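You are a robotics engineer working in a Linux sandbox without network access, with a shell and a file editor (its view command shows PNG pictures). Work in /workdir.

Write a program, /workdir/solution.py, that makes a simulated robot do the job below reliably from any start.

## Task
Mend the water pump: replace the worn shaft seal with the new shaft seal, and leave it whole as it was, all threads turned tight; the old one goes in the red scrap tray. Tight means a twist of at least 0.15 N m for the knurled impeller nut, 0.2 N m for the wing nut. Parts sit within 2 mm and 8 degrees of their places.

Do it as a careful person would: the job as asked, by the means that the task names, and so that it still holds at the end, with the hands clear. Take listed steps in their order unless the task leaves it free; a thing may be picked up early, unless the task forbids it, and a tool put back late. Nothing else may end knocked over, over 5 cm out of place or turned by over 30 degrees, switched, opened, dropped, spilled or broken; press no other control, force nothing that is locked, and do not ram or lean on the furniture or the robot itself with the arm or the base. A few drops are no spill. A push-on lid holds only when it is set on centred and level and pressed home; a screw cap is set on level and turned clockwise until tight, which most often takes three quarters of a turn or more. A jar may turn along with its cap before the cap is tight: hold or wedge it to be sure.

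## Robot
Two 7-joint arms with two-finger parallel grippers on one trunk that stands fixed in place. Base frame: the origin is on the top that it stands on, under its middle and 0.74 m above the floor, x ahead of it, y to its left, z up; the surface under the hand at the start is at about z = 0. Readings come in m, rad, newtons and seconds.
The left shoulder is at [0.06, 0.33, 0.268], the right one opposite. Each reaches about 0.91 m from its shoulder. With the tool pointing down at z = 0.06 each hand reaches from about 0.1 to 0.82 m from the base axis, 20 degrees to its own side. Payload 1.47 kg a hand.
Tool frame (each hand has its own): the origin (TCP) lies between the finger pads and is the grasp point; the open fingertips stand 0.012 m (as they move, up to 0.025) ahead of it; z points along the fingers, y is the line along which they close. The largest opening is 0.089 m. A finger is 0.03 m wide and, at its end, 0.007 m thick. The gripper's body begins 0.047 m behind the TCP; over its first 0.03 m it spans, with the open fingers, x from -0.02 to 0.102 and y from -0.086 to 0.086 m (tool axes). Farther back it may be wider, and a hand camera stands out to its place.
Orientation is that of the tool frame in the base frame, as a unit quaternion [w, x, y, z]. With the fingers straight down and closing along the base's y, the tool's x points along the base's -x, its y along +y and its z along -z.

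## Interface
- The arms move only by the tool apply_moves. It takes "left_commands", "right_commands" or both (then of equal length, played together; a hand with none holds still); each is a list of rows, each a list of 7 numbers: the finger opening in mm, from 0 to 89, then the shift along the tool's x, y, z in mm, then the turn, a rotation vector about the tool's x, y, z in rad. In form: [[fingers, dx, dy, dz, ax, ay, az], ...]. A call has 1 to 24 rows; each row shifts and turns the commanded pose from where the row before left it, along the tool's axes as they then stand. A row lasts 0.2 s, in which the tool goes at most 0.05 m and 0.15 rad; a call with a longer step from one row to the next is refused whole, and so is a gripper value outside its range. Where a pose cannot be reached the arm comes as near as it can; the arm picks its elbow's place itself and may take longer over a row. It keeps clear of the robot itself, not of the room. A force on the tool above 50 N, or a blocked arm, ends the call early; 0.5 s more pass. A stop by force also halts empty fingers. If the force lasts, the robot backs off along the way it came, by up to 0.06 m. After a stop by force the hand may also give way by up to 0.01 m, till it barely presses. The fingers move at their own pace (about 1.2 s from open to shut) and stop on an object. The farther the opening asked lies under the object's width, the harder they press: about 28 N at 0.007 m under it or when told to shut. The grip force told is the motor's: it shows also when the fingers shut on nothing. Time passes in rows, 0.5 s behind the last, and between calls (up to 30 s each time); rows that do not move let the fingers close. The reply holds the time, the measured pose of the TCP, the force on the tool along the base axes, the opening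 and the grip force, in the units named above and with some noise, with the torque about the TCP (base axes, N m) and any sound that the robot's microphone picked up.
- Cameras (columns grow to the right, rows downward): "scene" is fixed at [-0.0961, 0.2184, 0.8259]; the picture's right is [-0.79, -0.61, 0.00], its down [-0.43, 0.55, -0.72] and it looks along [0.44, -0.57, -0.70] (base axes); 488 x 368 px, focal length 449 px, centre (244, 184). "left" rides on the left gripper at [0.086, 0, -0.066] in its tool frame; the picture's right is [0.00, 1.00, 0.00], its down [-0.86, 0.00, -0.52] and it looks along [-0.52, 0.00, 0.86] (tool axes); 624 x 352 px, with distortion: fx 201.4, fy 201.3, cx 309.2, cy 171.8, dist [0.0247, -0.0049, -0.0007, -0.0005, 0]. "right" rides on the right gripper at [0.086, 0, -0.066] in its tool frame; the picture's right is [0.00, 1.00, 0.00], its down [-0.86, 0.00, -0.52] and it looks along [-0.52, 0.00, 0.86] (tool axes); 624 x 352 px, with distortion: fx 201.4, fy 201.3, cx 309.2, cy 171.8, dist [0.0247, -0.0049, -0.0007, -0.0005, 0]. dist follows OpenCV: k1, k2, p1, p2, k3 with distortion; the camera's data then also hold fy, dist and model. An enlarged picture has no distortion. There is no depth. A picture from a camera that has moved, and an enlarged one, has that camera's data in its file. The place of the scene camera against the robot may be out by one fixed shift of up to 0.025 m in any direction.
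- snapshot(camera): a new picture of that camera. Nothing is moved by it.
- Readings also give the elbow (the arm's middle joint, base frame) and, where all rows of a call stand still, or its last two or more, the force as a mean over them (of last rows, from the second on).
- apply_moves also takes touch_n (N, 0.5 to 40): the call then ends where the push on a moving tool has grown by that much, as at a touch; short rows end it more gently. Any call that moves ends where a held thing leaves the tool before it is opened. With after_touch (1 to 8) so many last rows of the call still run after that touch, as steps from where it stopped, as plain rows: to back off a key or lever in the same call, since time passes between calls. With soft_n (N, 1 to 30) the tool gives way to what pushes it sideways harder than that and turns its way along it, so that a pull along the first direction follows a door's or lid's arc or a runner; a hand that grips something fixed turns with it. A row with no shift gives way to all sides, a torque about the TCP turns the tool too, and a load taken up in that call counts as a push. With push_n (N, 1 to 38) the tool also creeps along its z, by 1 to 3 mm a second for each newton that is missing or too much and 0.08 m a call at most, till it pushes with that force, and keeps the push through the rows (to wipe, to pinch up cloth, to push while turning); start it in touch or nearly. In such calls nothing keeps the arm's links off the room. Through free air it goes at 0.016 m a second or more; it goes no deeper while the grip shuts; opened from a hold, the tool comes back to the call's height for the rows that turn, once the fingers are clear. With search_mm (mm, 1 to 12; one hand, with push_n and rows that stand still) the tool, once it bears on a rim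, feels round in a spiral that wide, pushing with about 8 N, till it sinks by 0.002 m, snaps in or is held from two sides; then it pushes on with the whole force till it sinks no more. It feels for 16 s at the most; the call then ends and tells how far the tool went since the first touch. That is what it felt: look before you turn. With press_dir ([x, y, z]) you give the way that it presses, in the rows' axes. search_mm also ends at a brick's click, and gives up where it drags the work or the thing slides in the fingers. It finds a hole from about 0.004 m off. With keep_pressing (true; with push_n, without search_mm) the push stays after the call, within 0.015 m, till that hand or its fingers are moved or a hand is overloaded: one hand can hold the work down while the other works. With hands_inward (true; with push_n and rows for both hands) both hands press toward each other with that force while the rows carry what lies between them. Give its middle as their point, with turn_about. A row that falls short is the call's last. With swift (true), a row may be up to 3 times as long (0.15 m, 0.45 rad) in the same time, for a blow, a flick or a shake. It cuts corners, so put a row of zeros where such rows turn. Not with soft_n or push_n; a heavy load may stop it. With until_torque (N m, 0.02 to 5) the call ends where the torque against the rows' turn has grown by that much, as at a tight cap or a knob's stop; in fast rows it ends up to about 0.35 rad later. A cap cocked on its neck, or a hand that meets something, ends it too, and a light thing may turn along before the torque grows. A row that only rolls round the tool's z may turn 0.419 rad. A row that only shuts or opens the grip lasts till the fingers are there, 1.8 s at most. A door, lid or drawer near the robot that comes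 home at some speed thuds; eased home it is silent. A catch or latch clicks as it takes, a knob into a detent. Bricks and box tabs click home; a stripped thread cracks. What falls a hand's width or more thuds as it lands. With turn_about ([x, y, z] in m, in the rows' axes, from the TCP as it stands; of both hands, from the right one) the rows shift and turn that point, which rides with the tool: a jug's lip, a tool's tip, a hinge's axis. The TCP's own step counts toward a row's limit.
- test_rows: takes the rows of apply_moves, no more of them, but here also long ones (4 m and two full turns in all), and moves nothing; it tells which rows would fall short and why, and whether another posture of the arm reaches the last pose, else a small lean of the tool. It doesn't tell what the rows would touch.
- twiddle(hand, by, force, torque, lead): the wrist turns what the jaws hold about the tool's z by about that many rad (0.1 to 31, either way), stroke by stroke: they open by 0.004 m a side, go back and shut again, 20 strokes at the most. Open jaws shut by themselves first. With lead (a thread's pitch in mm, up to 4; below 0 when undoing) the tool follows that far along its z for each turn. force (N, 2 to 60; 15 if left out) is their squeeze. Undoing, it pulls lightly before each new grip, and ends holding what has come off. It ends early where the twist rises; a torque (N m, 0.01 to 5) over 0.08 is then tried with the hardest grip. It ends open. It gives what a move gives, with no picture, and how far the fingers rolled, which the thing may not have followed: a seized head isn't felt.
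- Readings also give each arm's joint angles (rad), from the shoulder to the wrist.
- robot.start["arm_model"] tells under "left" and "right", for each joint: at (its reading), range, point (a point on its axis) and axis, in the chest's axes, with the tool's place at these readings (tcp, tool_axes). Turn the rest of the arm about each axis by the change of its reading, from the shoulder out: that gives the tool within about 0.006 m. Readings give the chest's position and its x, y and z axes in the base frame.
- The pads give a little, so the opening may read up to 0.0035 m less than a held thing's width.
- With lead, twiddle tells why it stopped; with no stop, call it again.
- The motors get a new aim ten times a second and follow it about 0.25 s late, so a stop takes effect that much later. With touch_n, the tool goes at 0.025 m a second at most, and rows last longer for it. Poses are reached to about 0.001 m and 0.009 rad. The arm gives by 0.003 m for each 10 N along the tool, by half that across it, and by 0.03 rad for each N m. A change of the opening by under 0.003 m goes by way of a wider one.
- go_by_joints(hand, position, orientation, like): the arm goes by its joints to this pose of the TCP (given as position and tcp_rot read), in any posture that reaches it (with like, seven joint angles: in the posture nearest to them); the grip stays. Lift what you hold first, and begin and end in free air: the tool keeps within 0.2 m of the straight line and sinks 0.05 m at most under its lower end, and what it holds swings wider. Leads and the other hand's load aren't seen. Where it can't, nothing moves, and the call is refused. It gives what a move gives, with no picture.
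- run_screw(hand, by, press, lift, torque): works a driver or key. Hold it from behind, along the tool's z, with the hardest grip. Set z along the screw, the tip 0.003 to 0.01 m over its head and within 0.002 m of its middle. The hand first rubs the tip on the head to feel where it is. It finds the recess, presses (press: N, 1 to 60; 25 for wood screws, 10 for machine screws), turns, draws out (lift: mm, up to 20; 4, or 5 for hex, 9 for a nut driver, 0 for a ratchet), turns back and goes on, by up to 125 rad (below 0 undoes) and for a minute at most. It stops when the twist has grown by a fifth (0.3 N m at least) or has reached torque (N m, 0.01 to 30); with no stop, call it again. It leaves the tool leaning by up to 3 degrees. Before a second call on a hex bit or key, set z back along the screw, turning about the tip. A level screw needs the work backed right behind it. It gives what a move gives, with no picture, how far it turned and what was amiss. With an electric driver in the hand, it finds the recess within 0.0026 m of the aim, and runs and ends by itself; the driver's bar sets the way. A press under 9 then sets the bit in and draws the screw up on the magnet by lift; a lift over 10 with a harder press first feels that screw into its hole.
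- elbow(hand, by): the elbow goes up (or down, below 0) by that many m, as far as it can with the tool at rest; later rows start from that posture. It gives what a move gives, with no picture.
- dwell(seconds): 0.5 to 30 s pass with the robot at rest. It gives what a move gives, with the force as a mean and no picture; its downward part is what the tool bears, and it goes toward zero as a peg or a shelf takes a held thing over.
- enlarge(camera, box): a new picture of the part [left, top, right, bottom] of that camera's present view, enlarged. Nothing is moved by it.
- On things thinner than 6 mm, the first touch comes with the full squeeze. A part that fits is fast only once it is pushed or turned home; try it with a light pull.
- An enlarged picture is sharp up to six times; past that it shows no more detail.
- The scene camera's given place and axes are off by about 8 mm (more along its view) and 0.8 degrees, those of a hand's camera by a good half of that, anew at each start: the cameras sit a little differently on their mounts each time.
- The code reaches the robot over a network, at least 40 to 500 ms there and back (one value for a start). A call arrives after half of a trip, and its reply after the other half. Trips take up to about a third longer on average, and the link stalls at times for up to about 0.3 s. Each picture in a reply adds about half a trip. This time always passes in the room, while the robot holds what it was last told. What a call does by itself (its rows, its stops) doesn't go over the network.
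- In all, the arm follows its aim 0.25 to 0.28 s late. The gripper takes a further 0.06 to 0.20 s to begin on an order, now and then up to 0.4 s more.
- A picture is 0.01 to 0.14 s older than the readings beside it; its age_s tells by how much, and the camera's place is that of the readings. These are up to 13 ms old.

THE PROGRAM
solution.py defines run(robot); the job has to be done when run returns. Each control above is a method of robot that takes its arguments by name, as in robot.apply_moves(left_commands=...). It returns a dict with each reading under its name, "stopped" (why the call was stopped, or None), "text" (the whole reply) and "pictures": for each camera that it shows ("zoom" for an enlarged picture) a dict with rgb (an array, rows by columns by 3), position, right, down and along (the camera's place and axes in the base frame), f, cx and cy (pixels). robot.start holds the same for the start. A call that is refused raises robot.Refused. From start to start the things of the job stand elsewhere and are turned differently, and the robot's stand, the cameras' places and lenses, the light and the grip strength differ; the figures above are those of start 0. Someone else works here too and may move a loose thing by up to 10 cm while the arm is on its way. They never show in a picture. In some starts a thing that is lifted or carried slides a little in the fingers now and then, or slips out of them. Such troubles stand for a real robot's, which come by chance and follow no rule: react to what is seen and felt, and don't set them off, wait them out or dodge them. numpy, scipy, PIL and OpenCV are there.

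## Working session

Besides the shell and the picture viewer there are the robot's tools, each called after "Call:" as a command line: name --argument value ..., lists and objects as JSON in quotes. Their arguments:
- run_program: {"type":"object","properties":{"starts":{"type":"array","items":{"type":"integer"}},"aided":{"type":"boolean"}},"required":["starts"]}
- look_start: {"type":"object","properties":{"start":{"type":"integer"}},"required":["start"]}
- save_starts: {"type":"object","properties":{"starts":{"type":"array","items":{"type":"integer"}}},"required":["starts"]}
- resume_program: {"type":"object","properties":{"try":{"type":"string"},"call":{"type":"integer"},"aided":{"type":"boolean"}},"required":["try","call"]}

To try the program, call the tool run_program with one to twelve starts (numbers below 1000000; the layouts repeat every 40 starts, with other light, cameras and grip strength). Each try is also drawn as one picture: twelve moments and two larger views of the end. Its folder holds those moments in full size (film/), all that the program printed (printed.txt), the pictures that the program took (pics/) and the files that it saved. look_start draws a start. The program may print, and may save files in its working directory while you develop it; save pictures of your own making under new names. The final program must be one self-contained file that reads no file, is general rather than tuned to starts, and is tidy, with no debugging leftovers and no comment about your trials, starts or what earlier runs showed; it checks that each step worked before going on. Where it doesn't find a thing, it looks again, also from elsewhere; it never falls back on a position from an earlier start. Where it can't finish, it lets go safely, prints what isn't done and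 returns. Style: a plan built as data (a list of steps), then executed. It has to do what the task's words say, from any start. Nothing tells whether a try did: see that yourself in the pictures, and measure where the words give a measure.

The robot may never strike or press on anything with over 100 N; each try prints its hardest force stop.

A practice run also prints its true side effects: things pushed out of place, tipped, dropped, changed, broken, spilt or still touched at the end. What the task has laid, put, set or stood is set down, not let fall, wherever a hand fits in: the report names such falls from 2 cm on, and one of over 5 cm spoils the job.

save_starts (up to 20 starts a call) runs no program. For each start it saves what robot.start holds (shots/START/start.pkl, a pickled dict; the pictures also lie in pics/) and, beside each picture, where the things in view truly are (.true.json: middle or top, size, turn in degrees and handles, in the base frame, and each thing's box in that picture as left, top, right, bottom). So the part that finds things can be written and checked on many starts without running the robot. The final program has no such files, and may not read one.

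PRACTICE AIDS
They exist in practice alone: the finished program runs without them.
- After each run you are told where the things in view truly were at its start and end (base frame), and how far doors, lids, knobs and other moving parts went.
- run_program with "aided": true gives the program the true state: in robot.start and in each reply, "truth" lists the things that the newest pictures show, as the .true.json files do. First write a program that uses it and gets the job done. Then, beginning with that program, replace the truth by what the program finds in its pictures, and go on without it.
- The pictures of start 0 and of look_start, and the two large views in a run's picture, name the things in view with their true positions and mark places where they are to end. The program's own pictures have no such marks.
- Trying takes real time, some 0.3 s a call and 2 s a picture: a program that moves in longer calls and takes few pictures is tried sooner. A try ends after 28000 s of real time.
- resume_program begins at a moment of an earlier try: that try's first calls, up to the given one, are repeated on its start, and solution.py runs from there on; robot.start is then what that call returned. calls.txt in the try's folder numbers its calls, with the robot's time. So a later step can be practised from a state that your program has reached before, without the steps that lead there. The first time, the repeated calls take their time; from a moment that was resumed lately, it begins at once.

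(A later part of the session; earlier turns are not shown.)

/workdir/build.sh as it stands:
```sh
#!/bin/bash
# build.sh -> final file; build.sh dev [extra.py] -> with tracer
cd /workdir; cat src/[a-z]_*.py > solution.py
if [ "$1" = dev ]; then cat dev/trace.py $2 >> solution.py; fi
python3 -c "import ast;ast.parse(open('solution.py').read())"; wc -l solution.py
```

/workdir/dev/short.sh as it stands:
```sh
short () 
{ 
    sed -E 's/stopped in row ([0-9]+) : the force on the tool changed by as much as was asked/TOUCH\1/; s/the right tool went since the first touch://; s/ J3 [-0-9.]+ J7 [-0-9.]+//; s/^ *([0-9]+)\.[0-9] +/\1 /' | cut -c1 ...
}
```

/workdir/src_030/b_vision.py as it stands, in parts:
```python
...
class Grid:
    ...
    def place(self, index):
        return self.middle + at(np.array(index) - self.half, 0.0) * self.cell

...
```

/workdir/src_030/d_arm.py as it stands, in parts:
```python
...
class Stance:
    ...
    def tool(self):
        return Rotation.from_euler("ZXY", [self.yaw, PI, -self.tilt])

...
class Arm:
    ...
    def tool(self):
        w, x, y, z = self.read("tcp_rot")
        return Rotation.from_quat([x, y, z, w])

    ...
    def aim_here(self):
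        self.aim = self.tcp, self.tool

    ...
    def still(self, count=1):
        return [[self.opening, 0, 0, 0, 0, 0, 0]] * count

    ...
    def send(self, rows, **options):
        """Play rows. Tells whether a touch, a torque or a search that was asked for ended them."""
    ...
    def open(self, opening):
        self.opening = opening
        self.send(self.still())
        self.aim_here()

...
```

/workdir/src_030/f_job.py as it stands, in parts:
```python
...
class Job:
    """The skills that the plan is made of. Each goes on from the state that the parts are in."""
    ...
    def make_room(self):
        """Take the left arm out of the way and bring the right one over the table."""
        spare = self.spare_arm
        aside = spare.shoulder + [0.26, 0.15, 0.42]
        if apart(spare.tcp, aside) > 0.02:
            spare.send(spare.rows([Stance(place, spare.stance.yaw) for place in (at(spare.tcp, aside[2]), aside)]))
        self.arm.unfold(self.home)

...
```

Call:
run_program --starts '[246,271,302,313,344,355,380,404,427,457]' --aided false

```text
start 246: the program ran to its end; ended at 943 s after 505 calls; force stops 0; side effects: none; picture: runs/030_start246/film.png
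truly, at the start (base frame, m): new shaft seal middle [0.159, -0.563, 0.006], turned -175.0 degrees; pump cover middle [0.253, -0.32, 0.116], turned -90.0 degrees; knurled impeller nut middle [0.253, -0.32, 0.11], turned -90.0 degrees; wing nut middle [0.253, -0.258, 0.12], turned -90.0 degrees; wing nut middle [0.253, -0.382, 0.12], turned -90.0 degrees; red scrap tray top [0.328, -0.52, 0.004], turned -90.0 degrees; leaflet middle [0.562, -0.236, 0.133], turned -101.0 degrees; creased slot liner middle [0.199, -0.742, 0.039], turned -90.0 degrees; creased slot liner middle [0.199, -0.798, 0.039], turned -90.0 degrees; creased slot liner middle [0.245, -0.742, 0.039], turned -90.0 degrees; fuse cover middle [0.238, 0.075, 0.015], turned -90.0 degrees; creased slot liner middle [0.245, -0.798, 0.039], turned -90.0 degrees; three-eared end shield middle [0.347, 0.135, 0.014], turned -90.0 degrees; creased slot liner middle [0.291, -0.742, 0.039], turned -90.0 degrees; water pump body middle [0.258, -0.32, 0.06], turned -90.0 degrees; creased slot liner middle [0.291, -0.798, 0.039], turned -90.0 degrees
truly, at the end (base frame, m): pump cover middle [0.253, -0.32, 0.116], turned -89.0 degrees; knurled impeller nut middle [0.253, -0.32, 0.11], turned 107.0 degrees; wing nut middle [0.253, -0.258, 0.12], turned 49.0 degrees; wing nut middle [0.253, -0.382, 0.12], turned 16.0 degrees; worn shaft seal middle [0.33, -0.52, 0.01], turned -90.0 degrees; red scrap tray top [0.328, -0.52, 0.004], turned -90.0 degrees; water pump body middle [0.257, -0.32, 0.06], turned -90.0 degrees; seal card middle [0.213, -0.49, 0.002], turned -90.0 degrees; scrap tray middle [0.328, -0.52, 0.016], turned -90.0 degrees; leaflet middle [0.562, -0.236, 0.133], turned -101.0 degrees; creased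 slot liner middle [0.245, -0.742, 0.039], turned -90.0 degrees; creased slot liner middle [0.291, -0.742, 0.039], turned -90.0 degrees; creased slot liner middle [0.199, -0.742, 0.039], turned -90.0 degrees; creased slot liner middle [0.337, -0.742, 0.039], turned -90.0 degrees; ventilator frame middle [0.293, 0.32, 0.033], turned -90.0 degrees
The new seal is in, the pump is closed and tight, and the worn seal lies in the red tray.

start 271: the program ran to its end; ended at 939 s after 515 calls; force stops 0; side effects: none; picture: runs/030_start271/film.png
truly, at the start (base frame, m): new shaft seal middle [0.171, -0.472, 0.006], turned 3.0 degrees; pump cover middle [0.253, -0.22, 0.116], turned -90.0 degrees; knurled impeller nut middle [0.253, -0.22, 0.11], turned -90.0 degrees; wing nut middle [0.253, -0.158, 0.12], turned -90.0 degrees; wing nut middle [0.253, -0.282, 0.12], turned -90.0 degrees; red scrap tray top [0.328, -0.42, 0.004], turned -90.0 degrees; leaflet middle [0.527, -0.122, 0.133], turned -86.0 degrees; scrap tray middle [0.328, -0.42, 0.016], turned -90.0 degrees; water pump body middle [0.258, -0.22, 0.06], turned -90.0 degrees; creased slot liner middle [0.337, -0.642, 0.039], turned -90.0 degrees; creased slot liner middle [0.291, -0.642, 0.039], turned -90.0 degrees; creased slot liner middle [0.245, -0.642, 0.039], turned -90.0 degrees; creased slot liner middle [0.337, -0.698, 0.039], turned -90.0 degrees; fuse cover middle [0.238, 0.175, 0.015], turned -90.0 degrees; seal card middle [0.213, -0.39, 0.002], turned -90.0 degrees; creased slot liner middle [0.291, -0.698, 0.039], turned -90.0 degrees
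truly, at the end (base frame, m): pump cover middle [0.253, -0.22, 0.116], turned -90.0 degrees; knurled impeller nut middle [0.253, -0.22, 0.11], turned 109.0 degrees; wing nut middle [0.253, -0.158, 0.12], turned -109.0 degrees; wing nut middle [0.253, -0.282, 0.12], turned 44.0 degrees; worn shaft seal middle [0.33, -0.421, 0.01], turned -90.0 degrees; red scrap tray top [0.328, -0.42, 0.004], turned -90.0 degrees; water pump body middle [0.257, -0.22, 0.06], turned -90.0 degrees; seal card middle [0.213, -0.39, 0.002], turned -90.0 degrees; scrap tray middle [0.328, -0.42, 0.016], turned -90.0 degrees; leaflet middle [0.527, -0.122, 0.133], turned -86.0 degrees; ventilator frame middle [0.293, 0.42, 0.033], turned -90.0 degrees; creased slot liner middle [0.245, -0.642, 0.039], turned -90.0 degrees; creased slot liner middle [0.291, -0.642, 0.039], turned -90.0 degrees; creased slot liner middle [0.199, -0.642, 0.039], turned -90.0 degrees; creased slot liner middle [0.337, -0.642, 0.039], turned -90.0 degrees
The new seal is in, the pump is closed and tight, and the worn seal lies in the red tray.

start 302: the program ran to its end; ended at 990 s after 524 calls; force stops 0; side effects: none; picture: runs/030_start302/film.png
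truly, at the start (base frame, m): new shaft seal middle [0.197, -0.231, 0.006], turned 137.0 degrees; pump cover middle [0.203, -0.12, 0.116], turned -90.0 degrees; knurled impeller nut middle [0.203, -0.12, 0.11], turned -90.0 degrees; wing nut middle [0.203, -0.058, 0.12], turned -90.0 degrees; wing nut middle [0.203, -0.182, 0.12], turned -90.0 degrees; red scrap tray top [0.25, -0.326, 0.004], turned 87.0 degrees; leaflet middle [0.475, -0.174, 0.133], turned -93.0 degrees; creased slot liner middle [0.287, -0.542, 0.039], turned -90.0 degrees; water pump body middle [0.208, -0.12, 0.06], turned -90.0 degrees; creased slot liner middle [0.287, -0.598, 0.039], turned -90.0 degrees; liner rack middle [0.218, -0.57, 0.015], turned -90.0 degrees; leaflet middle [0.562, -0.755, 0.133], turned -90.0 degrees; scrap tray middle [0.25, -0.326, 0.016], turned 87.0 degrees; large bare stator middle [0.318, -0.755, 0.033], turned -90.0 degrees; seal card middle [0.163, -0.29, 0.002], turned -90.0 degrees
truly, at the end (base frame, m): brass impeller middle [0.203, -0.12, 0.096], turned -90.0 degrees; pump cover middle [0.203, -0.12, 0.116], turned -90.0 degrees; knurled impeller nut middle [0.203, -0.12, 0.11], turned 106.0 degrees; wing nut middle [0.203, -0.058, 0.12], turned -91.0 degrees; wing nut middle [0.203, -0.182, 0.12], turned -106.0 degrees; worn shaft seal middle [0.252, -0.328, 0.01], turned -92.0 degrees; red scrap tray top [0.25, -0.326, 0.004], turned 87.0 degrees; water pump body middle [0.207, -0.12, 0.06], turned -90.0 degrees; leaflet middle [0.475, -0.174, 0.133], turned -93.0 degrees; scrap tray middle [0.25, -0.326, 0.016], turned 87.0 degrees; seal card middle [0.163, -0.29, 0.002], turned -90.0 degrees; leaflet middle [0.577, 0.52, 0.133], turned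 -90.0 degrees; three-eared end shield middle [0.297, 0.335, 0.014], turned -90.0 degrees
Trouble: the second wing nut has left the fingers.
Trouble: stopped in row 1 (right hand): the held thing left the tool; the commanded pose is now the measured one.
The new seal is in, the pump is closed and tight, and the worn seal lies in the red tray.

start 313: the program ran to its end; ended at 980 s after 518 calls; force stops 0; side effects: none; picture: runs/030_start313/film.png
truly, at the start (base frame, m): new shaft seal middle [0.19, 0.068, 0.006], turned 33.0 degrees; pump cover middle [0.203, -0.07, 0.116], turned -90.0 degrees; knurled impeller nut middle [0.203, -0.07, 0.11], turned -90.0 degrees; wing nut middle [0.203, -0.008, 0.12], turned -90.0 degrees; wing nut middle [0.203, -0.132, 0.12], turned -90.0 degrees; red scrap tray top [0.252, -0.208, 0.004], turned -180.0 degrees; leaflet middle [0.51, -0.157, 0.133], turned -78.0 degrees; water pump body middle [0.208, -0.07, 0.06], turned -90.0 degrees; scrap tray middle [0.252, -0.208, 0.016], turned -180.0 degrees; seal card middle [0.163, -0.24, 0.002], turned -90.0 degrees; creased slot liner middle [0.287, -0.492, 0.039], turned -90.0 degrees; fuse cover middle [0.188, 0.325, 0.015], turned -90.0 degrees; creased slot liner middle [0.241, -0.492, 0.039], turned -90.0 degrees
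truly, at the end (base frame, m): brass impeller middle [0.203, -0.07, 0.096], turned -90.0 degrees; pump cover middle [0.203, -0.07, 0.116], turned -91.0 degrees; knurled impeller nut middle [0.203, -0.07, 0.11], turned 50.0 degrees; wing nut middle [0.203, -0.008, 0.12], turned -89.0 degrees; wing nut middle [0.203, -0.132, 0.12], turned -113.0 degrees; worn shaft seal middle [0.252, -0.206, 0.01], turned 180.0 degrees; red scrap tray top [0.252, -0.208, 0.004], turned -180.0 degrees; water pump body middle [0.207, -0.07, 0.06], turned -90.0 degrees; scrap tray middle [0.252, -0.208, 0.016], turned -180.0 degrees; seal card middle [0.163, -0.24, 0.002], turned -90.0 degrees; leaflet middle [0.51, -0.157, 0.133], turned -78.0 degrees; three-eared end shield middle [0.297, 0.385, 0.014], turned -90.0 degrees; leaflet middle [0.576, 0.57, 0.133], turned -90.0 degrees; ventilator frame middle [0.243, 0.57, 0.033], turned -90.0 degrees; creased slot liner middle [0.195, -0.492, 0.039], turned -90.0 degrees; creased slot liner middle [0.241, -0.492, 0.039], turned -90.0 degrees
Trouble: stopped in row 11 (right hand): the held thing left the tool; the commanded pose is now the measured one.
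The new seal is in, the pump is closed and tight, and the worn seal lies in the red tray.

start 344: the program ran to its end; ended at 1042 s after 503 calls; force stops 0; side effects: none; picture: runs/030_start344/film.png
truly, at the start (base frame, m): new shaft seal middle [0.224, 0.05, 0.006], turned -116.0 degrees; pump cover middle [0.203, -0.07, 0.116], turned -90.0 degrees; knurled impeller nut middle [0.203, -0.07, 0.11], turned -90.0 degrees; wing nut middle [0.203, -0.008, 0.12], turned -90.0 degrees; wing nut middle [0.203, -0.132, 0.12], turned -90.0 degrees; red scrap tray top [0.278, -0.27, 0.004], turned -90.0 degrees; creased slot liner middle [0.287, -0.492, 0.039], turned -90.0 degrees; leaflet middle [0.517, -0.159, 0.133], turned -96.0 degrees; creased slot liner middle [0.287, -0.548, 0.039], turned -90.0 degrees; leaflet middle [0.562, -0.705, 0.133], turned -90.0 degrees; liner rack middle [0.218, -0.52, 0.015], turned -90.0 degrees; scrap tray middle [0.278, -0.27, 0.016], turned -90.0 degrees; large bare stator middle [0.318, -0.705, 0.033], turned -90.0 degrees; water pump body middle [0.208, -0.07, 0.06], turned -90.0 degrees
truly, at the end (base frame, m): brass impeller middle [0.203, -0.07, 0.096], turned -90.0 degrees; pump cover middle [0.203, -0.07, 0.116], turned -90.0 degrees; knurled impeller nut middle [0.203, -0.07, 0.11], turned 108.0 degrees; wing nut middle [0.203, -0.008, 0.12], turned -86.0 degrees; wing nut middle [0.203, -0.132, 0.12], turned -96.0 degrees; worn shaft seal middle [0.279, -0.27, 0.01], turned -90.0 degrees; red scrap tray top [0.278, -0.27, 0.004], turned -90.0 degrees; water pump body middle [0.207, -0.07, 0.06], turned -90.0 degrees; seal card middle [0.163, -0.24, 0.002], turned -90.0 degrees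; scrap tray middle [0.278, -0.27, 0.016], turned -90.0 degrees; leaflet middle [0.517, -0.159, 0.133], turned -96.0 degrees; three-eared end shield middle [0.297, 0.385, 0.014], turned -90.0 degrees; ventilator frame middle [0.243, 0.57, 0.033], turned -90.0 degrees; leaflet middle [0.576, 0.57, 0.133], turned -90.0 degrees; creased slot liner middle [0.195, -0.492, 0.039], turned -90.0 degrees; creased slot liner middle [0.241, -0.492, 0.039], turned -90.0 degrees
The new seal is in, the pump is closed and tight, and the worn seal lies in the red tray.

start 355: the program ran to its end; ended at 1005 s after 552 calls; force stops 0; side effects: none; picture: runs/030_start355/film.png
truly, at the start (base frame, m): new shaft seal middle [0.194, -0.374, 0.006], turned 1.0 degrees; brass impeller middle [0.253, -0.12, 0.096], turned -90.0 degrees; pump cover middle [0.253, -0.12, 0.116], turned -90.0 degrees; knurled impeller nut middle [0.253, -0.12, 0.11], turned -90.0 degrees; wing nut middle [0.253, -0.058, 0.12], turned -90.0 degrees; wing nut middle [0.253, -0.182, 0.12], turned -90.0 degrees; red scrap tray top [0.307, -0.266, 0.004], turned -1.0 degrees; water pump body middle [0.258, -0.12, 0.06], turned -90.0 degrees; creased slot liner middle [0.337, -0.542, 0.039], turned -90.0 degrees; creased slot liner middle [0.291, -0.542, 0.039], turned -90.0 degrees; creased slot liner middle [0.337, -0.598, 0.039], turned -90.0 degrees; leaflet middle [0.54, -0.173, 0.133], turned -77.0 degrees; creased slot liner middle [0.245, -0.542, 0.039], turned -90.0 degrees; creased slot liner middle [0.291, -0.598, 0.039], turned -90.0 degrees; creased slot liner middle [0.245, -0.598, 0.039], turned -90.0 degrees; creased slot liner middle [0.199, -0.542, 0.039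], turned -90.0 degrees
truly, at the end (base frame, m): new shaft seal middle [0.253, -0.12, 0.082], turned 2.0 degrees; brass impeller middle [0.253, -0.12, 0.096], turned -91.0 degrees; pump cover middle [0.253, -0.12, 0.116], turned -90.0 degrees; knurled impeller nut middle [0.253, -0.12, 0.11], turned 104.0 degrees; wing nut middle [0.253, -0.058, 0.12], turned -97.0 degrees; wing nut middle [0.253, -0.182, 0.12], turned 65.0 degrees; worn shaft seal middle [0.307, -0.266, 0.01], turned 180.0 degrees; red scrap tray top [0.307, -0.266, 0.004], turned -1.0 degrees; water pump body middle [0.258, -0.12, 0.06], turned -90.0 degrees; scrap tray middle [0.307, -0.266, 0.016], turned -1.0 degrees; seal card middle [0.213, -0.29, 0.002], turned -90.0 degrees; leaflet middle [0.54, -0.173, 0.133], turned -77.0 degrees; ventilator frame middle [0.293, 0.52, 0.033], turned -90.0 degrees; small wound stator middle [0.233, 0.365, 0.019], turned -90.0 degrees; creased slot liner middle [0.245, -0.542, 0.039], turned -90.0 degrees; three-eared end shield middle [0.347, 0.335, 0.014], turned -90.0 degrees
The new seal is in, the pump is closed and tight, and the worn seal lies in the red tray.

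start 380: the program ran to its end; ended at 976 s after 511 calls; force stops 0; side effects: none; picture: runs/030_start380/film.png
truly, at the start (base frame, m): new shaft seal middle [0.146, -0.554, 0.006], turned 148.0 degrees; brass impeller middle [0.253, -0.32, 0.096], turned -90.0 degrees; pump cover middle [0.253, -0.32, 0.116], turned -90.0 degrees; knurled impeller nut middle [0.253, -0.32, 0.11], turned -90.0 degrees; wing nut middle [0.253, -0.258, 0.12], turned -90.0 degrees; wing nut middle [0.253, -0.382, 0.12], turned -90.0 degrees; red scrap tray top [0.322, -0.478, 0.004], turned 120.0 degrees; leaflet middle [0.552, -0.409, 0.133], turned -86.0 degrees; water pump body middle [0.258, -0.32, 0.06], turned -90.0 degrees; scrap tray middle [0.322, -0.478, 0.016], turned 120.0 degrees; seal card middle [0.213, -0.49, 0.002], turned -90.0 degrees; fuse cover middle [0.238, 0.075, 0.015], turned -90.0 degrees; three-eared end shield middle [0.347, 0.135, 0.014], turned -90.0 degrees
truly, at the end (base frame, m): new shaft seal middle [0.253, -0.32, 0.082], turned 147.0 degrees; pump cover middle [0.253, -0.32, 0.116], turned -90.0 degrees; knurled impeller nut middle [0.253, -0.32, 0.11], turned 103.0 degrees; wing nut middle [0.253, -0.258, 0.12], turned 34.0 degrees; wing nut middle [0.253, -0.382, 0.12], turned 0.0 degrees; worn shaft seal middle [0.322, -0.477, 0.01], turned -60.0 degrees; red scrap tray top [0.322, -0.478, 0.004], turned 120.0 degrees; water pump body middle [0.257, -0.32, 0.06], turned -90.0 degrees; scrap tray middle [0.322, -0.478, 0.016], turned 120.0 degrees; seal card middle [0.213, -0.49, 0.002], turned -90.0 degrees; leaflet middle [0.552, -0.409, 0.133], turned -86.0 degrees; creased slot liner middle [0.245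, -0.742, 0.039], turned -90.0 degrees; creased slot liner middle [0.291, -0.742, 0.039], turned -90.0 degrees; creased slot liner middle [0.199, -0.742, 0.039], turned -90.0 degrees; creased slot liner middle [0.337, -0.742, 0.039], turned -90.0 degrees; ventilator frame middle [0.293, 0.32, 0.033], turned -90.0 degrees
The new seal is in, the pump is closed and tight, and the worn seal lies in the red tray.

start 404: the program ran to its end; ended at 993 s after 550 calls; force stops 0; side effects: none; picture: runs/030_start404/film.png
truly, at the start (base frame, m): new shaft seal middle [0.205, -0.165, 0.006], turned 145.0 degrees; pump cover middle [0.203, -0.07, 0.116], turned -90.0 degrees; knurled impeller nut middle [0.203, -0.07, 0.11], turned -90.0 degrees; wing nut middle [0.203, -0.008, 0.12], turned -90.0 degrees; wing nut middle [0.203, -0.132, 0.12], turned -90.0 degrees; red scrap tray top [0.265, -0.259, 0.004], turned -103.0 degrees; creased slot liner middle [0.287, -0.548, 0.039], turned -90.0 degrees; creased slot liner middle [0.287, -0.492, 0.039], turned -90.0 degrees; creased slot liner middle [0.241, -0.548, 0.039], turned -90.0 degrees; creased slot liner middle [0.241, -0.492, 0.039], turned -90.0 degrees; creased slot liner middle [0.195, -0.548, 0.039], turned -90.0 degrees; creased slot liner middle [0.195, -0.492, 0.039], turned -90.0 degrees; leaflet middle [0.562, -0.705, 0.133], turned -90.0 degrees; leaflet middle [0.51, -0.16, 0.133], turned -97.0 degrees; liner rack middle [0.218, -0.52, 0.015], turned -90.0 degrees; large bare stator middle [0.318, -0.705, 0.033], turned -90.0 degrees
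truly, at the end (base frame, m): new shaft seal middle [0.203, -0.07, 0.082], turned -35.0 degrees; brass impeller middle [0.203, -0.07, 0.096], turned -89.0 degrees; pump cover middle [0.203, -0.07, 0.116], turned -90.0 degrees; knurled impeller nut middle [0.203, -0.07, 0.11], turned 107.0 degrees; wing nut middle [0.203, -0.008, 0.12], turned -86.0 degrees; wing nut middle [0.203, -0.132, 0.12], turned -96.0 degrees; worn shaft seal middle [0.268, -0.259, 0.01], turned -102.0 degrees; red scrap tray top [0.265, -0.259, 0.004], turned -103.0 degrees; water pump body middle [0.207, -0.07, 0.06], turned -90.0 degrees; seal card middle [0.163, -0.24, 0.002], turned -90.0 degrees; scrap tray middle [0.265, -0.259, 0.016], turned -103.0 degrees; leaflet middle [0.51, -0.16, 0.133], turned -97.0 degrees; three-eared end shield middle [0.297, 0.385, 0.014], turned -90.0 degrees; leaflet middle [0.577, 0.57, 0.133], turned -90.0 degrees; ventilator frame middle [0.243, 0.57, 0.033], turned -90.0 degrees; creased slot liner middle [0.195, -0.492, 0.039], turned -90.0 degrees
Trouble: a pose is out of reach.
Trouble: a pose is out of reach.
The new seal is in, the pump is closed and tight, and the worn seal lies in the red tray.

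start 427: the program ran to its end; ended at 1029 s after 555 calls; force stops 0; side effects: none; picture: runs/030_start427/film.png
truly, at the start (base frame, m): new shaft seal middle [0.231, 0.018, 0.006], turned -101.0 degrees; pump cover middle [0.203, -0.07, 0.116], turned -90.0 degrees; knurled impeller nut middle [0.203, -0.07, 0.11], turned -90.0 degrees; wing nut middle [0.203, -0.008, 0.12], turned -90.0 degrees; wing nut middle [0.203, -0.132, 0.12], turned -90.0 degrees; red scrap tray top [0.27, -0.231, 0.004], turned 68.0 degrees; leaflet middle [0.504, -0.007, 0.133], turned -104.0 degrees; water pump body middle [0.208, -0.07, 0.06], turned -90.0 degrees; creased slot liner middle [0.287, -0.492, 0.039], turned -90.0 degrees; scrap tray middle [0.27, -0.231, 0.016], turned 68.0 degrees; creased slot liner middle [0.241, -0.492, 0.039], turned -90.0 degrees; creased slot liner middle [0.195, -0.492, 0.039], turned -90.0 degrees; creased slot liner middle [0.287, -0.548, 0.039], turned -90.0 degrees; creased slot liner middle [0.241, -0.548, 0.039], turned -90.0 degrees; seal card middle [0.163, -0.24, 0.002], turned -90.0 degrees; creased slot liner middle [0.195, -0.548, 0.039], turned -90.0 degrees
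truly, at the end (base frame, m): new shaft seal middle [0.203, -0.07, 0.082], turned -101.0 degrees; brass impeller middle [0.203, -0.07, 0.096], turned -97.0 degrees; pump cover middle [0.203, -0.07, 0.116], turned -90.0 degrees; knurled impeller nut middle [0.203, -0.07, 0.11], turned -123.0 degrees; wing nut middle [0.203, -0.008, 0.12], turned -86.0 degrees; wing nut middle [0.203, -0.132, 0.12], turned -98.0 degrees; worn shaft seal middle [0.271, -0.231, 0.01], turned -111.0 degrees; red scrap tray top [0.27, -0.231, 0.004], turned 68.0 degrees; water pump body middle [0.207, -0.07, 0.06], turned -90.0 degrees; scrap tray middle [0.27, -0.231, 0.016], turned 68.0 degrees; seal card middle [0.163, -0.24, 0.002], turned -90.0 degrees; leaflet middle [0.504, -0.007, 0.133], turned -104.0 degrees; three-eared end shield middle [0.297, 0.385, 0.014], turned -90.0 degrees; small wound stator middle [0.183, 0.415, 0.019], turned -90.0 degrees; leaflet middle [0.576, 0.57, 0.133], turned -90.0 degrees; ventilator frame middle [0.243, 0.57, 0.033], turned -90.0 degrees
Trouble: stopped in row 8 (right hand): the held thing left the tool; the commanded pose is now the measured one.
The new seal is in, the pump is closed and tight, and the worn seal lies in the red tray.

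start 457: the program ran to its end; ended at 943 s after 516 calls; force stops 1, the hardest at 50 N; side effects: none; picture: runs/030_start457/film.png
truly, at the start (base frame, m): new shaft seal middle [0.186, -0.076, 0.006], turned -122.0 degrees; pump cover middle [0.253, -0.17, 0.116], turned -90.0 degrees; knurled impeller nut middle [0.253, -0.17, 0.11], turned -90.0 degrees; wing nut middle [0.253, -0.108, 0.12], turned -90.0 degrees; wing nut middle [0.253, -0.232, 0.12], turned -90.0 degrees; red scrap tray top [0.299, -0.359, 0.004], turned 101.0 degrees; creased slot liner middle [0.337, -0.592, 0.039], turned -90.0 degrees; creased slot liner middle [0.291, -0.592, 0.039], turned -90.0 degrees; water pump body middle [0.258, -0.17, 0.06], turned -90.0 degrees; leaflet middle [0.539, -0.248, 0.133], turned -86.0 degrees; creased slot liner middle [0.337, -0.648, 0.039], turned -90.0 degrees; creased slot liner middle [0.245, -0.592, 0.039], turned -90.0 degrees; scrap tray middle [0.299, -0.359, 0.016], turned 101.0 degrees; creased slot liner middle [0.291, -0.648, 0.039], turned -90.0 degrees; creased slot liner middle [0.245, -0.648, 0.039], turned -90.0 degrees; liner rack middle [0.268, -0.62, 0.015], turned -90.0 degrees
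truly, at the end (base frame, m): pump cover middle [0.253, -0.17, 0.116], turned -89.0 degrees; knurled impeller nut middle [0.253, -0.17, 0.11], turned 103.0 degrees; wing nut middle [0.253, -0.108, 0.12], turned -104.0 degrees; wing nut middle [0.253, -0.232, 0.12], turned 57.0 degrees; worn shaft seal middle [0.299, -0.358, 0.01], turned -79.0 degrees; red scrap tray top [0.299, -0.359, 0.004], turned 101.0 degrees; water pump body middle [0.257, -0.17, 0.06], turned -90.0 degrees; scrap tray middle [0.299, -0.359, 0.016], turned 101.0 degrees; seal card middle [0.213, -0.34, 0.002], turned -90.0 degrees; leaflet middle [0.539, -0.248, 0.133], turned -86.0 degrees; ventilator frame middle [0.293, 0.47, 0.033], turned -90.0 degrees; creased slot liner middle [0.245, -0.592, 0.039], turned -90.0 degrees; creased slot liner middle [0.291, -0.592, 0.039], turned -90.0 degrees; creased slot liner middle [0.199, -0.592, 0.039], turned -90.0 degrees; small wound stator middle [0.233, 0.315, 0.019], turned -90.0 degrees; creased slot liner middle [0.337, -0.592, 0.039], turned -90.0 degrees
Trouble: stopped in row 2 (right hand): the force on the tool passed its limit at 50 N (the readings are from after the stop); the commanded pose is now the measured one.
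The new seal is in, the pump is closed and tight, and the worn seal lies in the red tray.
```

```bash
cd /workdir; ls runs/030_start457 runs/030_start457/pics | head -30; head -5 runs/030_start457/calls.txt | cut -c1-300; grep -n -i "limit" runs/030_start457/calls.txt | cut -c1-300
```

```text
runs/030_start457:
calls.txt
film
film.png
pics
printed.txt
solution.py

runs/030_start457/pics:
000_left.json
000_left.png
000_right.json
000_right.png
000_scene.json
000_scene.png
005_right.json
005_right.png
009_zoom.json
009_zoom.png
012_zoom.json
012_zoom.png
016_zoom.json
016_zoom.png
019_zoom.json
019_zoom.png
023_zoom.json
023_zoom.png
026_zoom.json
026_zoom.png
030_zoom.json
1 4.0 s apply_moves
2 6.8 s go_by_joints
3 7.7 s apply_moves
4 7.7 s snapshot
5 8.6 s test_rows
```

View /workdir/runs/030_start457/film.png

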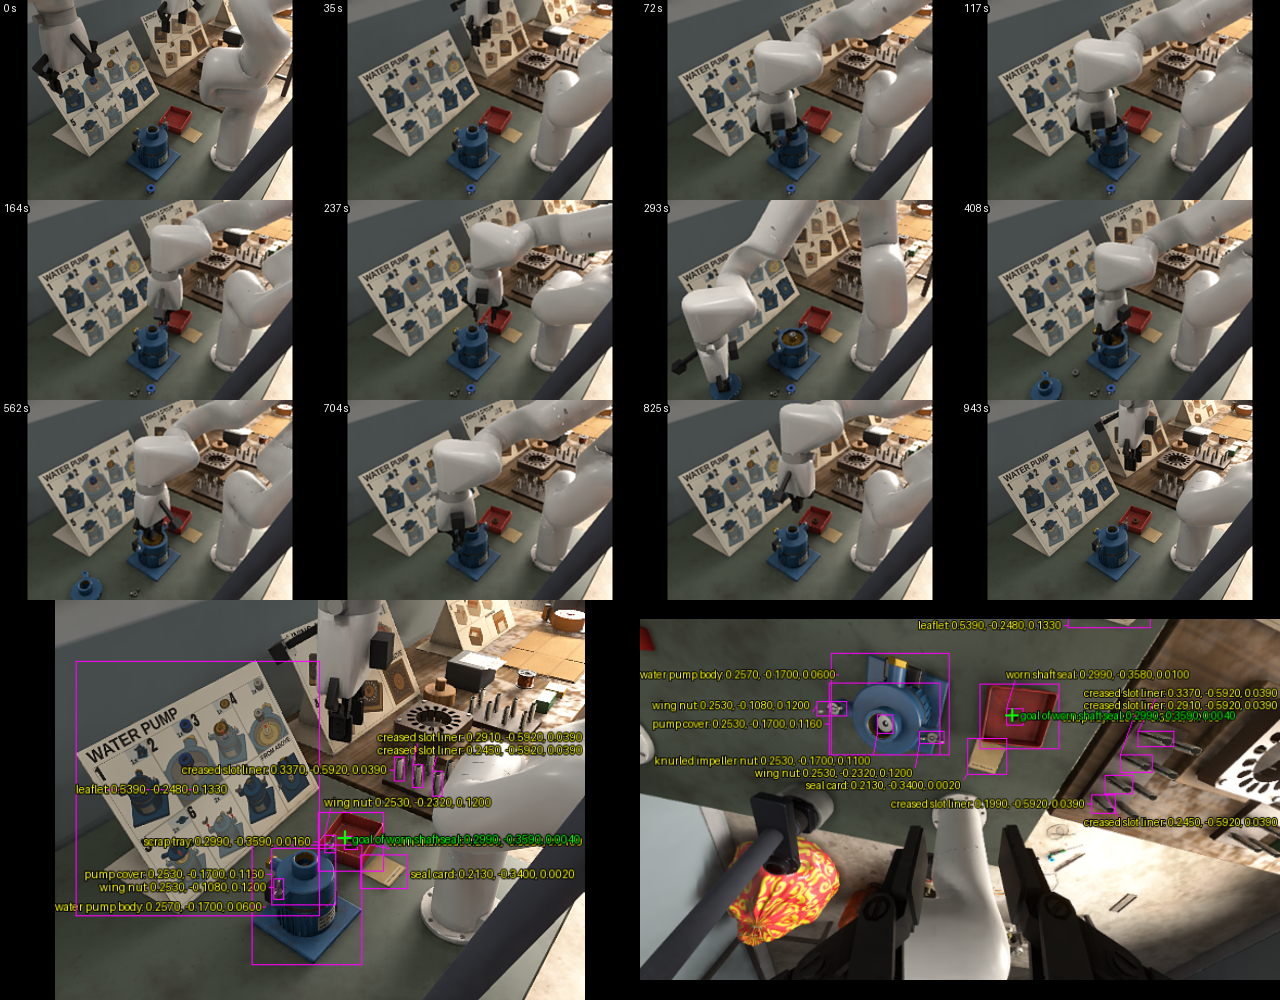

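```bash
cd /workdir; awk '{ $1="";$2="";$3=""; print}' runs/030_start457/calls.txt | sort | uniq -c | sort -rn | head; cat runs/030_start457/printed.txt; cat dev/trace.py | sed -n 70,140p
```

```text
    434    apply_moves
     44    enlarge
     32    test_rows
      5    snapshot
      1    go_by_joints
Trouble: stopped in row 2 (right hand): the force on the tool passed its limit at 50 N (the readings are from after the stop); the commanded pose is now the measured one.
The new seal is in, the pump is closed and tight, and the worn seal lies in the red tray.
    if picture is _LASTPIC[0]:
        _pickle.dump(dict(pic=picture,tcp=tcp,error=mount.error,place=mount.place,axes=mount.axes.as_quat(),truth=_TRUTH[0],t=_T[0]),open('v%03d.pkl'%len(_VIEWS),'wb')); _VIEWS.append(1)
View.__init__=_vi; _LASTPIC=[None]
class _Proxy:
    def __init__(s,r): s._r=r; s.start=r.start; s.Refused=r.Refused
    def __getattr__(s,name):
        fn=getattr(s._r,name)
        def call(**k):
            t0=_time.time()
            try: r=fn(**k)
            except Exception as e: _say('REFUSED',name,e); raise
            if name!='test_rows': _N[0]+=1
            if r.get('pictures'):
                _TRUTH[0]=r.get('truth'); _LASTPIC[0]=list(r['pictures'].values())[-1]
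            if 'right_position' in r and name!='test_rows':
                _T[0]=r['t']; rows=k.get('right_commands',[])
                w,x,y,z=r['right_tcp_rot']; m=Rotation.from_quat([x,y,z,w]).as_matrix()
                ex=' | '.join(l for l in r['text'].split('\n') if not l.startswith(('t:','left','right_','chest','right joints')))
                ex=ex.replace('the commanded pose is now the measured one','').replace('(right hand)','').split('; the commanded pose now')[0]
                _say('  #%d'%_N[0],name[:5],len(rows),' '.join('%s=%s'%(a[:5],b) for a,b in k.items() if a in('touch_n','push_n','until_torque','search_mm')),'p',_f(np.array(r['right_position'])),'y%.0f l%.1f'%(np.degrees(np.arctan2(m[0,1],-m[1,1])),np.degrees(np.arccos(min(1,-m[2,2])))),'F',r['right_force'],'T',r['right_torque'][2],'w%.1f g%.0f'%(r['right_finger_gap']*1000,r['right_grasp_force']),'J3 %.1f J7 %.1f'%(r['right_joint angles'][2],r['right_joint angles'][6]),ex[:200])
            elif name=='test_rows' and 'fall short' in r['text']: _say('  test',r['text'][:200].replace('\n',' '))
            return r
        return call
_run=run
def run(robot):
    try: (globals().get('dev_run') or _run)(_Proxy(robot))
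    except Exception: _say(_tb.format_exc()); raise
    _say('END')
```

```bash
cd /workdir; ./build.sh dev
```

```text
1863 solution.py
```

Call:
run_program --starts '[457,404]' --aided true

```text
start 457: the program ran to its end; ended at 949 s after 517 calls; force stops 1, the hardest at 50 N; side effects: none; picture: runs/031_start457/film.png
truly, at the start (base frame, m): new shaft seal middle [0.186, -0.076, 0.006], turned -122.0 degrees; pump cover middle [0.253, -0.17, 0.116], turned -90.0 degrees; knurled impeller nut middle [0.253, -0.17, 0.11], turned -90.0 degrees; wing nut middle [0.253, -0.108, 0.12], turned -90.0 degrees; wing nut middle [0.253, -0.232, 0.12], turned -90.0 degrees; red scrap tray top [0.299, -0.359, 0.004], turned 101.0 degrees; creased slot liner middle [0.337, -0.592, 0.039], turned -90.0 degrees; creased slot liner middle [0.291, -0.592, 0.039], turned -90.0 degrees; water pump body middle [0.258, -0.17, 0.06], turned -90.0 degrees; leaflet middle [0.539, -0.248, 0.133], turned -86.0 degrees; creased slot liner middle [0.337, -0.648, 0.039], turned -90.0 degrees; creased slot liner middle [0.245, -0.592, 0.039], turned -90.0 degrees; scrap tray middle [0.299, -0.359, 0.016], turned 101.0 degrees; creased slot liner middle [0.291, -0.648, 0.039], turned -90.0 degrees; creased slot liner middle [0.245, -0.648, 0.039], turned -90.0 degrees; liner rack middle [0.268, -0.62, 0.015], turned -90.0 degrees
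truly, at the end (base frame, m): pump cover middle [0.253, -0.169, 0.116], turned -90.0 degrees; knurled impeller nut middle [0.253, -0.17, 0.11], turned 102.0 degrees; wing nut middle [0.253, -0.108, 0.12], turned -104.0 degrees; wing nut middle [0.253, -0.232, 0.12], turned 56.0 degrees; worn shaft seal middle [0.301, -0.358, 0.01], turned -79.0 degrees; red scrap tray top [0.299, -0.359, 0.004], turned 101.0 degrees; water pump body middle [0.257, -0.17, 0.06], turned -90.0 degrees; scrap tray middle [0.299, -0.359, 0.016], turned 101.0 degrees; seal card middle [0.213, -0.34, 0.002], turned -90.0 degrees; leaflet middle [0.539, -0.248, 0.133], turned -86.0 degrees; ventilator frame middle [0.293, 0.47, 0.033], turned -90.0 degrees; creased slot liner middle [0.245, -0.592, 0.039], turned -90.0 degrees; creased slot liner middle [0.291, -0.592, 0.039], turned -90.0 degrees; creased slot liner middle [0.199, -0.592, 0.039], turned -90.0 degrees; small wound stator middle [0.233, 0.315, 0.019], turned -90.0 degrees; creased slot liner middle [0.337, -0.592, 0.039], turned -90.0 degrees
Trouble: stopped in row 2 (right hand): the force on the tool passed its limit at 50 N (the readings are from after the stop); the commanded pose is now the measured one.
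The new seal is in, the pump is closed and tight, and the worn seal lies in the red tray.

start 404: the program ran to its end; ended at 1025 s after 553 calls; force stops 0; side effects: none; picture: runs/031_start404/film.png
truly, at the start (base frame, m): new shaft seal middle [0.205, -0.165, 0.006], turned 145.0 degrees; pump cover middle [0.203, -0.07, 0.116], turned -90.0 degrees; knurled impeller nut middle [0.203, -0.07, 0.11], turned -90.0 degrees; wing nut middle [0.203, -0.008, 0.12], turned -90.0 degrees; wing nut middle [0.203, -0.132, 0.12], turned -90.0 degrees; red scrap tray top [0.265, -0.259, 0.004], turned -103.0 degrees; creased slot liner middle [0.287, -0.548, 0.039], turned -90.0 degrees; creased slot liner middle [0.287, -0.492, 0.039], turned -90.0 degrees; creased slot liner middle [0.241, -0.548, 0.039], turned -90.0 degrees; creased slot liner middle [0.241, -0.492, 0.039], turned -90.0 degrees; creased slot liner middle [0.195, -0.548, 0.039], turned -90.0 degrees; creased slot liner middle [0.195, -0.492, 0.039], turned -90.0 degrees; leaflet middle [0.562, -0.705, 0.133], turned -90.0 degrees; leaflet middle [0.51, -0.16, 0.133], turned -97.0 degrees; liner rack middle [0.218, -0.52, 0.015], turned -90.0 degrees; large bare stator middle [0.318, -0.705, 0.033], turned -90.0 degrees
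truly, at the end (base frame, m): new shaft seal middle [0.203, -0.07, 0.082], turned -35.0 degrees; brass impeller middle [0.203, -0.07, 0.096], turned -89.0 degrees; pump cover middle [0.203, -0.07, 0.116], turned -90.0 degrees; knurled impeller nut middle [0.203, -0.07, 0.11], turned 105.0 degrees; wing nut middle [0.203, -0.008, 0.12], turned -102.0 degrees; wing nut middle [0.203, -0.132, 0.12], turned -95.0 degrees; worn shaft seal middle [0.267, -0.258, 0.01], turned -102.0 degrees; red scrap tray top [0.265, -0.259, 0.004], turned -103.0 degrees; water pump body middle [0.207, -0.07, 0.06], turned -90.0 degrees; seal card middle [0.163, -0.24, 0.002], turned -90.0 degrees; scrap tray middle [0.265, -0.259, 0.016], turned -103.0 degrees; leaflet middle [0.51, -0.16, 0.133], turned -97.0 degrees; three-eared end shield middle [0.297, 0.385, 0.014], turned -90.0 degrees; leaflet middle [0.577, 0.57, 0.133], turned -90.0 degrees; ventilator frame middle [0.243, 0.57, 0.033], turned -90.0 degrees; creased slot liner middle [0.195, -0.492, 0.039], turned -90.0 degrees
Trouble: a pose is out of reach.
Trouble: a pose is out of reach.
The new seal is in, the pump is closed and tight, and the worn seal lies in the red tray.
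```

```bash
cd /workdir; . dev/short.sh; grep -B22 -A14 "TROUBLE" runs/031_start457/log.txt | short 200; echo ------; grep -B12 -A6 "TROUBLE" runs/031_start404/log.txt | short 200
```

```text
438 #220 apply 8  p [268.6, -354.0, 200.4] y-7 l0.1 F [-0.2, -0.3, 0.5] T -0.01 w24.9 g28 
438 < best_stance S([299.9, -358.4, 39.8] y10 t0)
438 > set_down S([299.9, -358.4, 39.8] y10 t0) tray
438 > travel S([299.9, -358.4, 59.8] y10 t0)
441 #222 apply 6  p [298.4, -358.5, 59.5] y10 l0.1 F [0.4, 0.1, 0.0] T 0.03 w24.9 g28 
442 #223 apply 1  p [300.0, -358.7, 60.7] y11 l0.1 F [0.0, 0.0, 1.3] T -0.02 w24.9 g28 
443 #224 apply 3 touch=3 p [300.0, -358.6, 49.0] y11 l0.1 F [-0.2, 0.3, -0.9] T 0.0 w24.9 g28 
446 #225 apply 11 touch=2.5 p [300.9, -358.4, 31.5] y11 l0.1 F [0.0, -0.6, -0.1] T -0.01 w24.9 g28 TOUCH11
446 > let_go tray [300.7, -358.4, 4.0]
447 #226 apply 1  p [300.9, -358.4, 31.4] y11 l0.1 F [-0.3, -0.3, 0.8] T -0.01 w34.9 g0 
449 #227 apply 4  p [300.6, -358.2, 77.6] y11 l0.1 F [0.4, 0.9, -0.2] T -0.01 w34.9 g0 
449 < spot worn seal near [300.7, -358.4, 4.0] True [300.7, -358.6, 4.0] yaw 10.6 TRUE [301.0, -358.0, 10.0] foot 4 yaw -79.0 tilt 0 tint -0.71 match [0.76 0.94] pic 25
449 > follow new seal dict
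449 > pick_up new seal
449 < best_stance S([185.8, -75.6, 27.2] y64 t0)
449 > travel S([185.8, -75.6, 72.2] y64 t0)
451 #229 apply 2  p [300.9, -359.2, 154.1] y11 l0.4 F [0.0, 0.3, -0.1] T 0.03 w34.9 g0 
454 #230 apply 8  p [186.6, -76.2, 155.6] y64 l0.3 F [0.9, -0.4, -0.3] T 0.0 w34.9 g0 
455 #231 apply 4  p [186.4, -75.8, 73.2] y64 l0.1 F [-0.1, -0.2, 0.1] T -0.04 w34.9 g0 
455 < spot new seal near [185.8, -75.6, 0.0] True [185.8, -76.1, 0.0] yaw 0.0 TRUE [186.0, -76.0, 6.0] foot 0 yaw -122.0 tilt 0 tint 0.76 match [0.96 0.95] pic 26
455 > close_on new seal S([185.8, -76.1, 27.2] y64 t0)
457 #233 apply 2  p [186.0, -74.5, 59.1] y64 l0.1 F [0.0, -0.4, 0.0] T -0.04 w38.9 g0 stops so far: 1, the hardest at 50 N | stopped in row 2 : the force on the tool passed its limit at 50 N (the read
457 !! TROUBLE stopped in row 2 (right hand): the force on the tool passed its limit at 50 N (the readings are from after the stop); the commanded pose is now the measured one
457 > recover
459 #234 apply 1  p [185.1, -73.7, 59.2] y64 l0.1 F [0.6, -0.5, -0.6] T 0.04 w34.5 g0 stops so far: 1, the hardest at 50 N
460 #235 apply 1  p [185.1, -73.6, 59.2] y64 l0.1 F [0.8, 0.6, 0.6] T -0.01 w43.8 g0 stops so far: 1, the hardest at 50 N
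461 #236 apply 4  p [184.8, -74.5, 104.2] y64 l0.1 F [0.4, 0.8, -0.1] T -0.01 w43.8 g0 stops so far: 1, the hardest at 50 N
461 > follow new seal dict
461 > pick_up new seal
461 < best_stance S([185.8, -76.1, 27.2] y92 t0)
461 > travel S([185.8, -76.1, 72.2] y92 t0)
464 #237 apply 1  p [185.4, -74.6, 116.4] y64 l0.1 F [0.1, -0.2, 0.1] T 0.0 w34.4 g0 stops so far: 1, the hardest at 50 N
465 #238 apply 4  p [185.8, -76.0, 116.3] y92 l0.0 F [-0.6, 0.0, 0.2] T 0.04 w34.4 g0 stops so far: 1, the hardest at 50 N
466 #239 apply 3  p [186.1, -76.7, 72.4] y92 l0.2 F [-0.1, -0.3, 0.0] T -0.02 w34.4 g0 stops so far: 1, the hardest at 50 N
466 < spot new seal near [185.8, -76.1, 0.0] True [186.3, -76.6, 0.0] yaw 0.0 TRUE [186.0, -76.0, 6.0] foot 0 yaw -122.0 tilt 0 tint 0.51 match [0.93 0.96] pic 27
466 > close_on new seal S([186.3, -76.6, 27.2] y92 t0)
467 #241 apply 2  p [186.2, -76.6, 47.4] y92 l0.2 F [0.5, -0.5, -0.5] T 0.0 w34.4 g0 stops so far: 1, the hardest at 50 N
------
439 < spot worn seal near [267.2, -258.4, 4.0] True [267.0, -258.4, 4.0] yaw -12.6 TRUE [267.0, -258.0, 10.0] foot 4 yaw -102.0 tilt 0 tint -0.54 match [0.84 0.91] pic 25
439 > follow new seal dict
439 > pick_up new seal
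439 < best_stance S([210.0, -177.3, 30.6] y-66 t18)
439 > travel S([210.0, -177.3, 75.6] y-66 t18)
441 #225 apply 2  p [267.3, -258.6, 147.2] y-12 l0.5 F [0.6, 0.5, -0.4] T 0.02 w35.2 g0 
443 #226 apply 9  p [210.2, -176.5, 146.9] y-66 l18.1 F [-0.8, 0.9, -0.5] T 0.0 w35.2 g0 
445 #227 apply 4  p [211.1, -176.5, 76.1] y-66 l18.1 F [0.5, 0.2, 0.4] T -0.02 w35.2 g0 
445 < spot new seal near [204.9, -166.0, 0.0] True [204.9, -164.8, 0.0] yaw 0.0 TRUE [205.0, -165.0, 6.0] foot 0 yaw 145.0 tilt 0 tint 1.22 match [0.86 0.91] pic 26
445 > close_on new seal S([210.0, -176.2, 30.6] y-66 t18)
446 #229 apply 2  p [210.9, -176.8, 73.2] y-66 l18.1 F [0.6, -0.7, 0.5] T 0.01 w35.2 g0 right hand out of reach, approached as far as the arm can: row 1 (row 1: the arm would meet the robot's body; sh
447 #230 apply 1  p [211.0, -176.8, 73.3] y-66 l18.1 F [0.4, 0.8, 0.0] T 0.0 w35.2 g0 right hand out of reach, approached as far as the arm can: row 1 (row 1: the arm would meet the robot's body; shor
447 !! TROUBLE a pose is out of reach
447 > recover
448 #231 apply 1  p [211.0, -176.8, 73.2] y-66 l18.1 F [-0.1, -0.3, 0.1] T -0.03 w35.2 g0 
449 #232 apply 1  p [211.0, -176.8, 73.2] y-66 l18.1 F [-0.5, -0.3, -0.2] T -0.01 w45.3 g0 
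450 #233 apply 4  p [210.2, -176.9, 118.3] y-66 l17.9 F [0.4, 0.0, -0.8] T -0.02 w45.3 g0 
450 > follow new seal dict
450 > pick_up new seal
450 < best_stance S([210.0, -176.1, 30.6] y-66 t18)
450 > travel S([210.0, -176.1, 75.6] y-66 t18)
452 #234 apply 1  p [211.2, -177.2, 147.8] y-66 l17.9 F [-0.7, -0.1, -0.2] T -0.01 w34.9 g0 
453 #235 apply 1  p [210.5, -175.8, 147.9] y-66 l17.9 F [-0.5, -0.5, 0.7] T 0.02 w34.9 g0 
454 #236 apply 4  p [209.7, -175.4, 75.7] y-66 l17.9 F [-0.6, -0.2, 0.4] T 0.0 w34.9 g0 
454 < spot new seal near [204.9, -164.8, 0.0] True [205.0, -164.6, 0.0] yaw 0.0 TRUE [205.0, -165.0, 6.0] foot 0 yaw 145.0 tilt 0 tint 1.24 match [0.84 0.89] pic 27
454 > close_on new seal S([210.1, -176.0, 30.6] y-66 t18)
455 #238 apply 2  p [209.8, -175.4, 75.7] y-66 l17.9 F [0.2, 0.1, -0.5] T -0.01 w34.9 g0 right hand out of reach, approached as far as the arm can: row 1 (row 1: the arm would meet the robot's body; s
456 #239 apply 1  p [209.7, -175.4, 75.7] y-66 l17.9 F [0.1, 0.0, -0.4] T 0.01 w34.9 g0 
456 !! TROUBLE a pose is out of reach
456 > recover
457 #240 apply 1  p [209.7, -175.4, 75.7] y-66 l17.9 F [-0.3, 1.1, 0.1] T 0.01 w34.9 g0 
458 #241 apply 1  p [209.7, -175.4, 75.7] y-66 l17.9 F [0.1, 0.5, 0.3] T 0.02 w45.3 g0 
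459 #242 apply 4  p [208.0, -174.9, 120.9] y-66 l18.2 F [1.2, 0.9, -0.1] T 0.0 w44.6 g0 
459 > follow new seal dict
459 > pick_up new seal
```

```bash
cd /workdir
cat > dev/x2.py <<'E'

def dev_run(robot):
    job=Job(robot); job.make_room(); arm=job.arm
    P=robot.start['pictures']['scene']; pos,r,d,a=(np.array(P[k]) for k in('position','right','down','along'))
    out=[]
    for name,(x,y) in (('x',(a,r)),('y',(-r,a))):
        R=Rotation.from_matrix(np.column_stack([x,y,d])); place=pos+0.6*a+0.06*d
        q=R.as_quat().tolist()
        try: arm.reading=robot.go_by_joints(hand='right',position=place.tolist(),orientation=[q[3],*q[:3]])
        except robot.Refused as e: print(name,e); continue
        arm.aim_here()
        for o in (89,54,43,35,22,3) if name=='x' else (35,):
            arm.open(o); arm.send(arm.still(2))
            z=robot.enlarge(camera='scene',box=[124,84,364,264])['pictures']['zoom']
            out.append(dict(name=name,o=o,pic=z,tcp=arm.tcp,q=arm.tool.as_quat(),gap=arm.gap))
    _pickle.dump(out,open('hand.pkl','wb'))
E
./build.sh dev dev/x2.py
```

```text
1879 solution.py
```

Call:
run_program --starts '[0]' --aided true

```text
start 0: the program ran to its end; ended at 27 s after 25 calls; force stops 0; side effects: none; picture: runs/032_start0/film.png
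truly, at the start (base frame, m): new shaft seal middle [0.199, -0.372, 0.006], turned 88.0 degrees; brass impeller middle [0.253, -0.12, 0.096], turned -90.0 degrees; pump cover middle [0.253, -0.12, 0.116], turned -90.0 degrees; knurled impeller nut middle [0.253, -0.12, 0.11], turned -90.0 degrees; wing nut middle [0.253, -0.058, 0.12], turned -90.0 degrees; wing nut middle [0.253, -0.182, 0.12], turned -90.0 degrees; red scrap tray top [0.328, -0.32, 0.004], turned -90.0 degrees; leaflet middle [0.552, -0.036, 0.133], turned -78.0 degrees; water pump body middle [0.258, -0.12, 0.06], turned -90.0 degrees; creased slot liner middle [0.337, -0.542, 0.039], turned -90.0 degrees; creased slot liner middle [0.291, -0.542, 0.039], turned -90.0 degrees; creased slot liner middle [0.337, -0.598, 0.039], turned -90.0 degrees; creased slot liner middle [0.245, -0.542, 0.039], turned -90.0 degrees; creased slot liner middle [0.291, -0.598, 0.039], turned -90.0 degrees; scrap tray middle [0.328, -0.32, 0.016], turned -90.0 degrees; creased slot liner middle [0.245, -0.598, 0.039], turned -90.0 degrees
truly, at the end (base frame, m): new shaft seal middle [0.199, -0.372, 0.006], turned 88.0 degrees; brass impeller middle [0.253, -0.12, 0.096], turned -90.0 degrees; pump cover middle [0.253, -0.12, 0.116], turned -90.0 degrees; knurled impeller nut middle [0.253, -0.12, 0.11], turned -90.0 degrees; wing nut middle [0.253, -0.058, 0.12], turned -90.0 degrees; wing nut middle [0.253, -0.182, 0.12], turned -90.0 degrees; red scrap tray top [0.328, -0.32, 0.004], turned -90.0 degrees; water pump body middle [0.258, -0.12, 0.06], turned -90.0 degrees; ventilator frame middle [0.293, 0.52, 0.033], turned -90.0 degrees; seal card middle [0.213, -0.29, 0.002], turned -90.0 degrees;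 small wound stator middle [0.233, 0.365, 0.019], turned -90.0 degrees; three-eared end shield middle [0.347, 0.335, 0.014], turned -90.0 degrees
```

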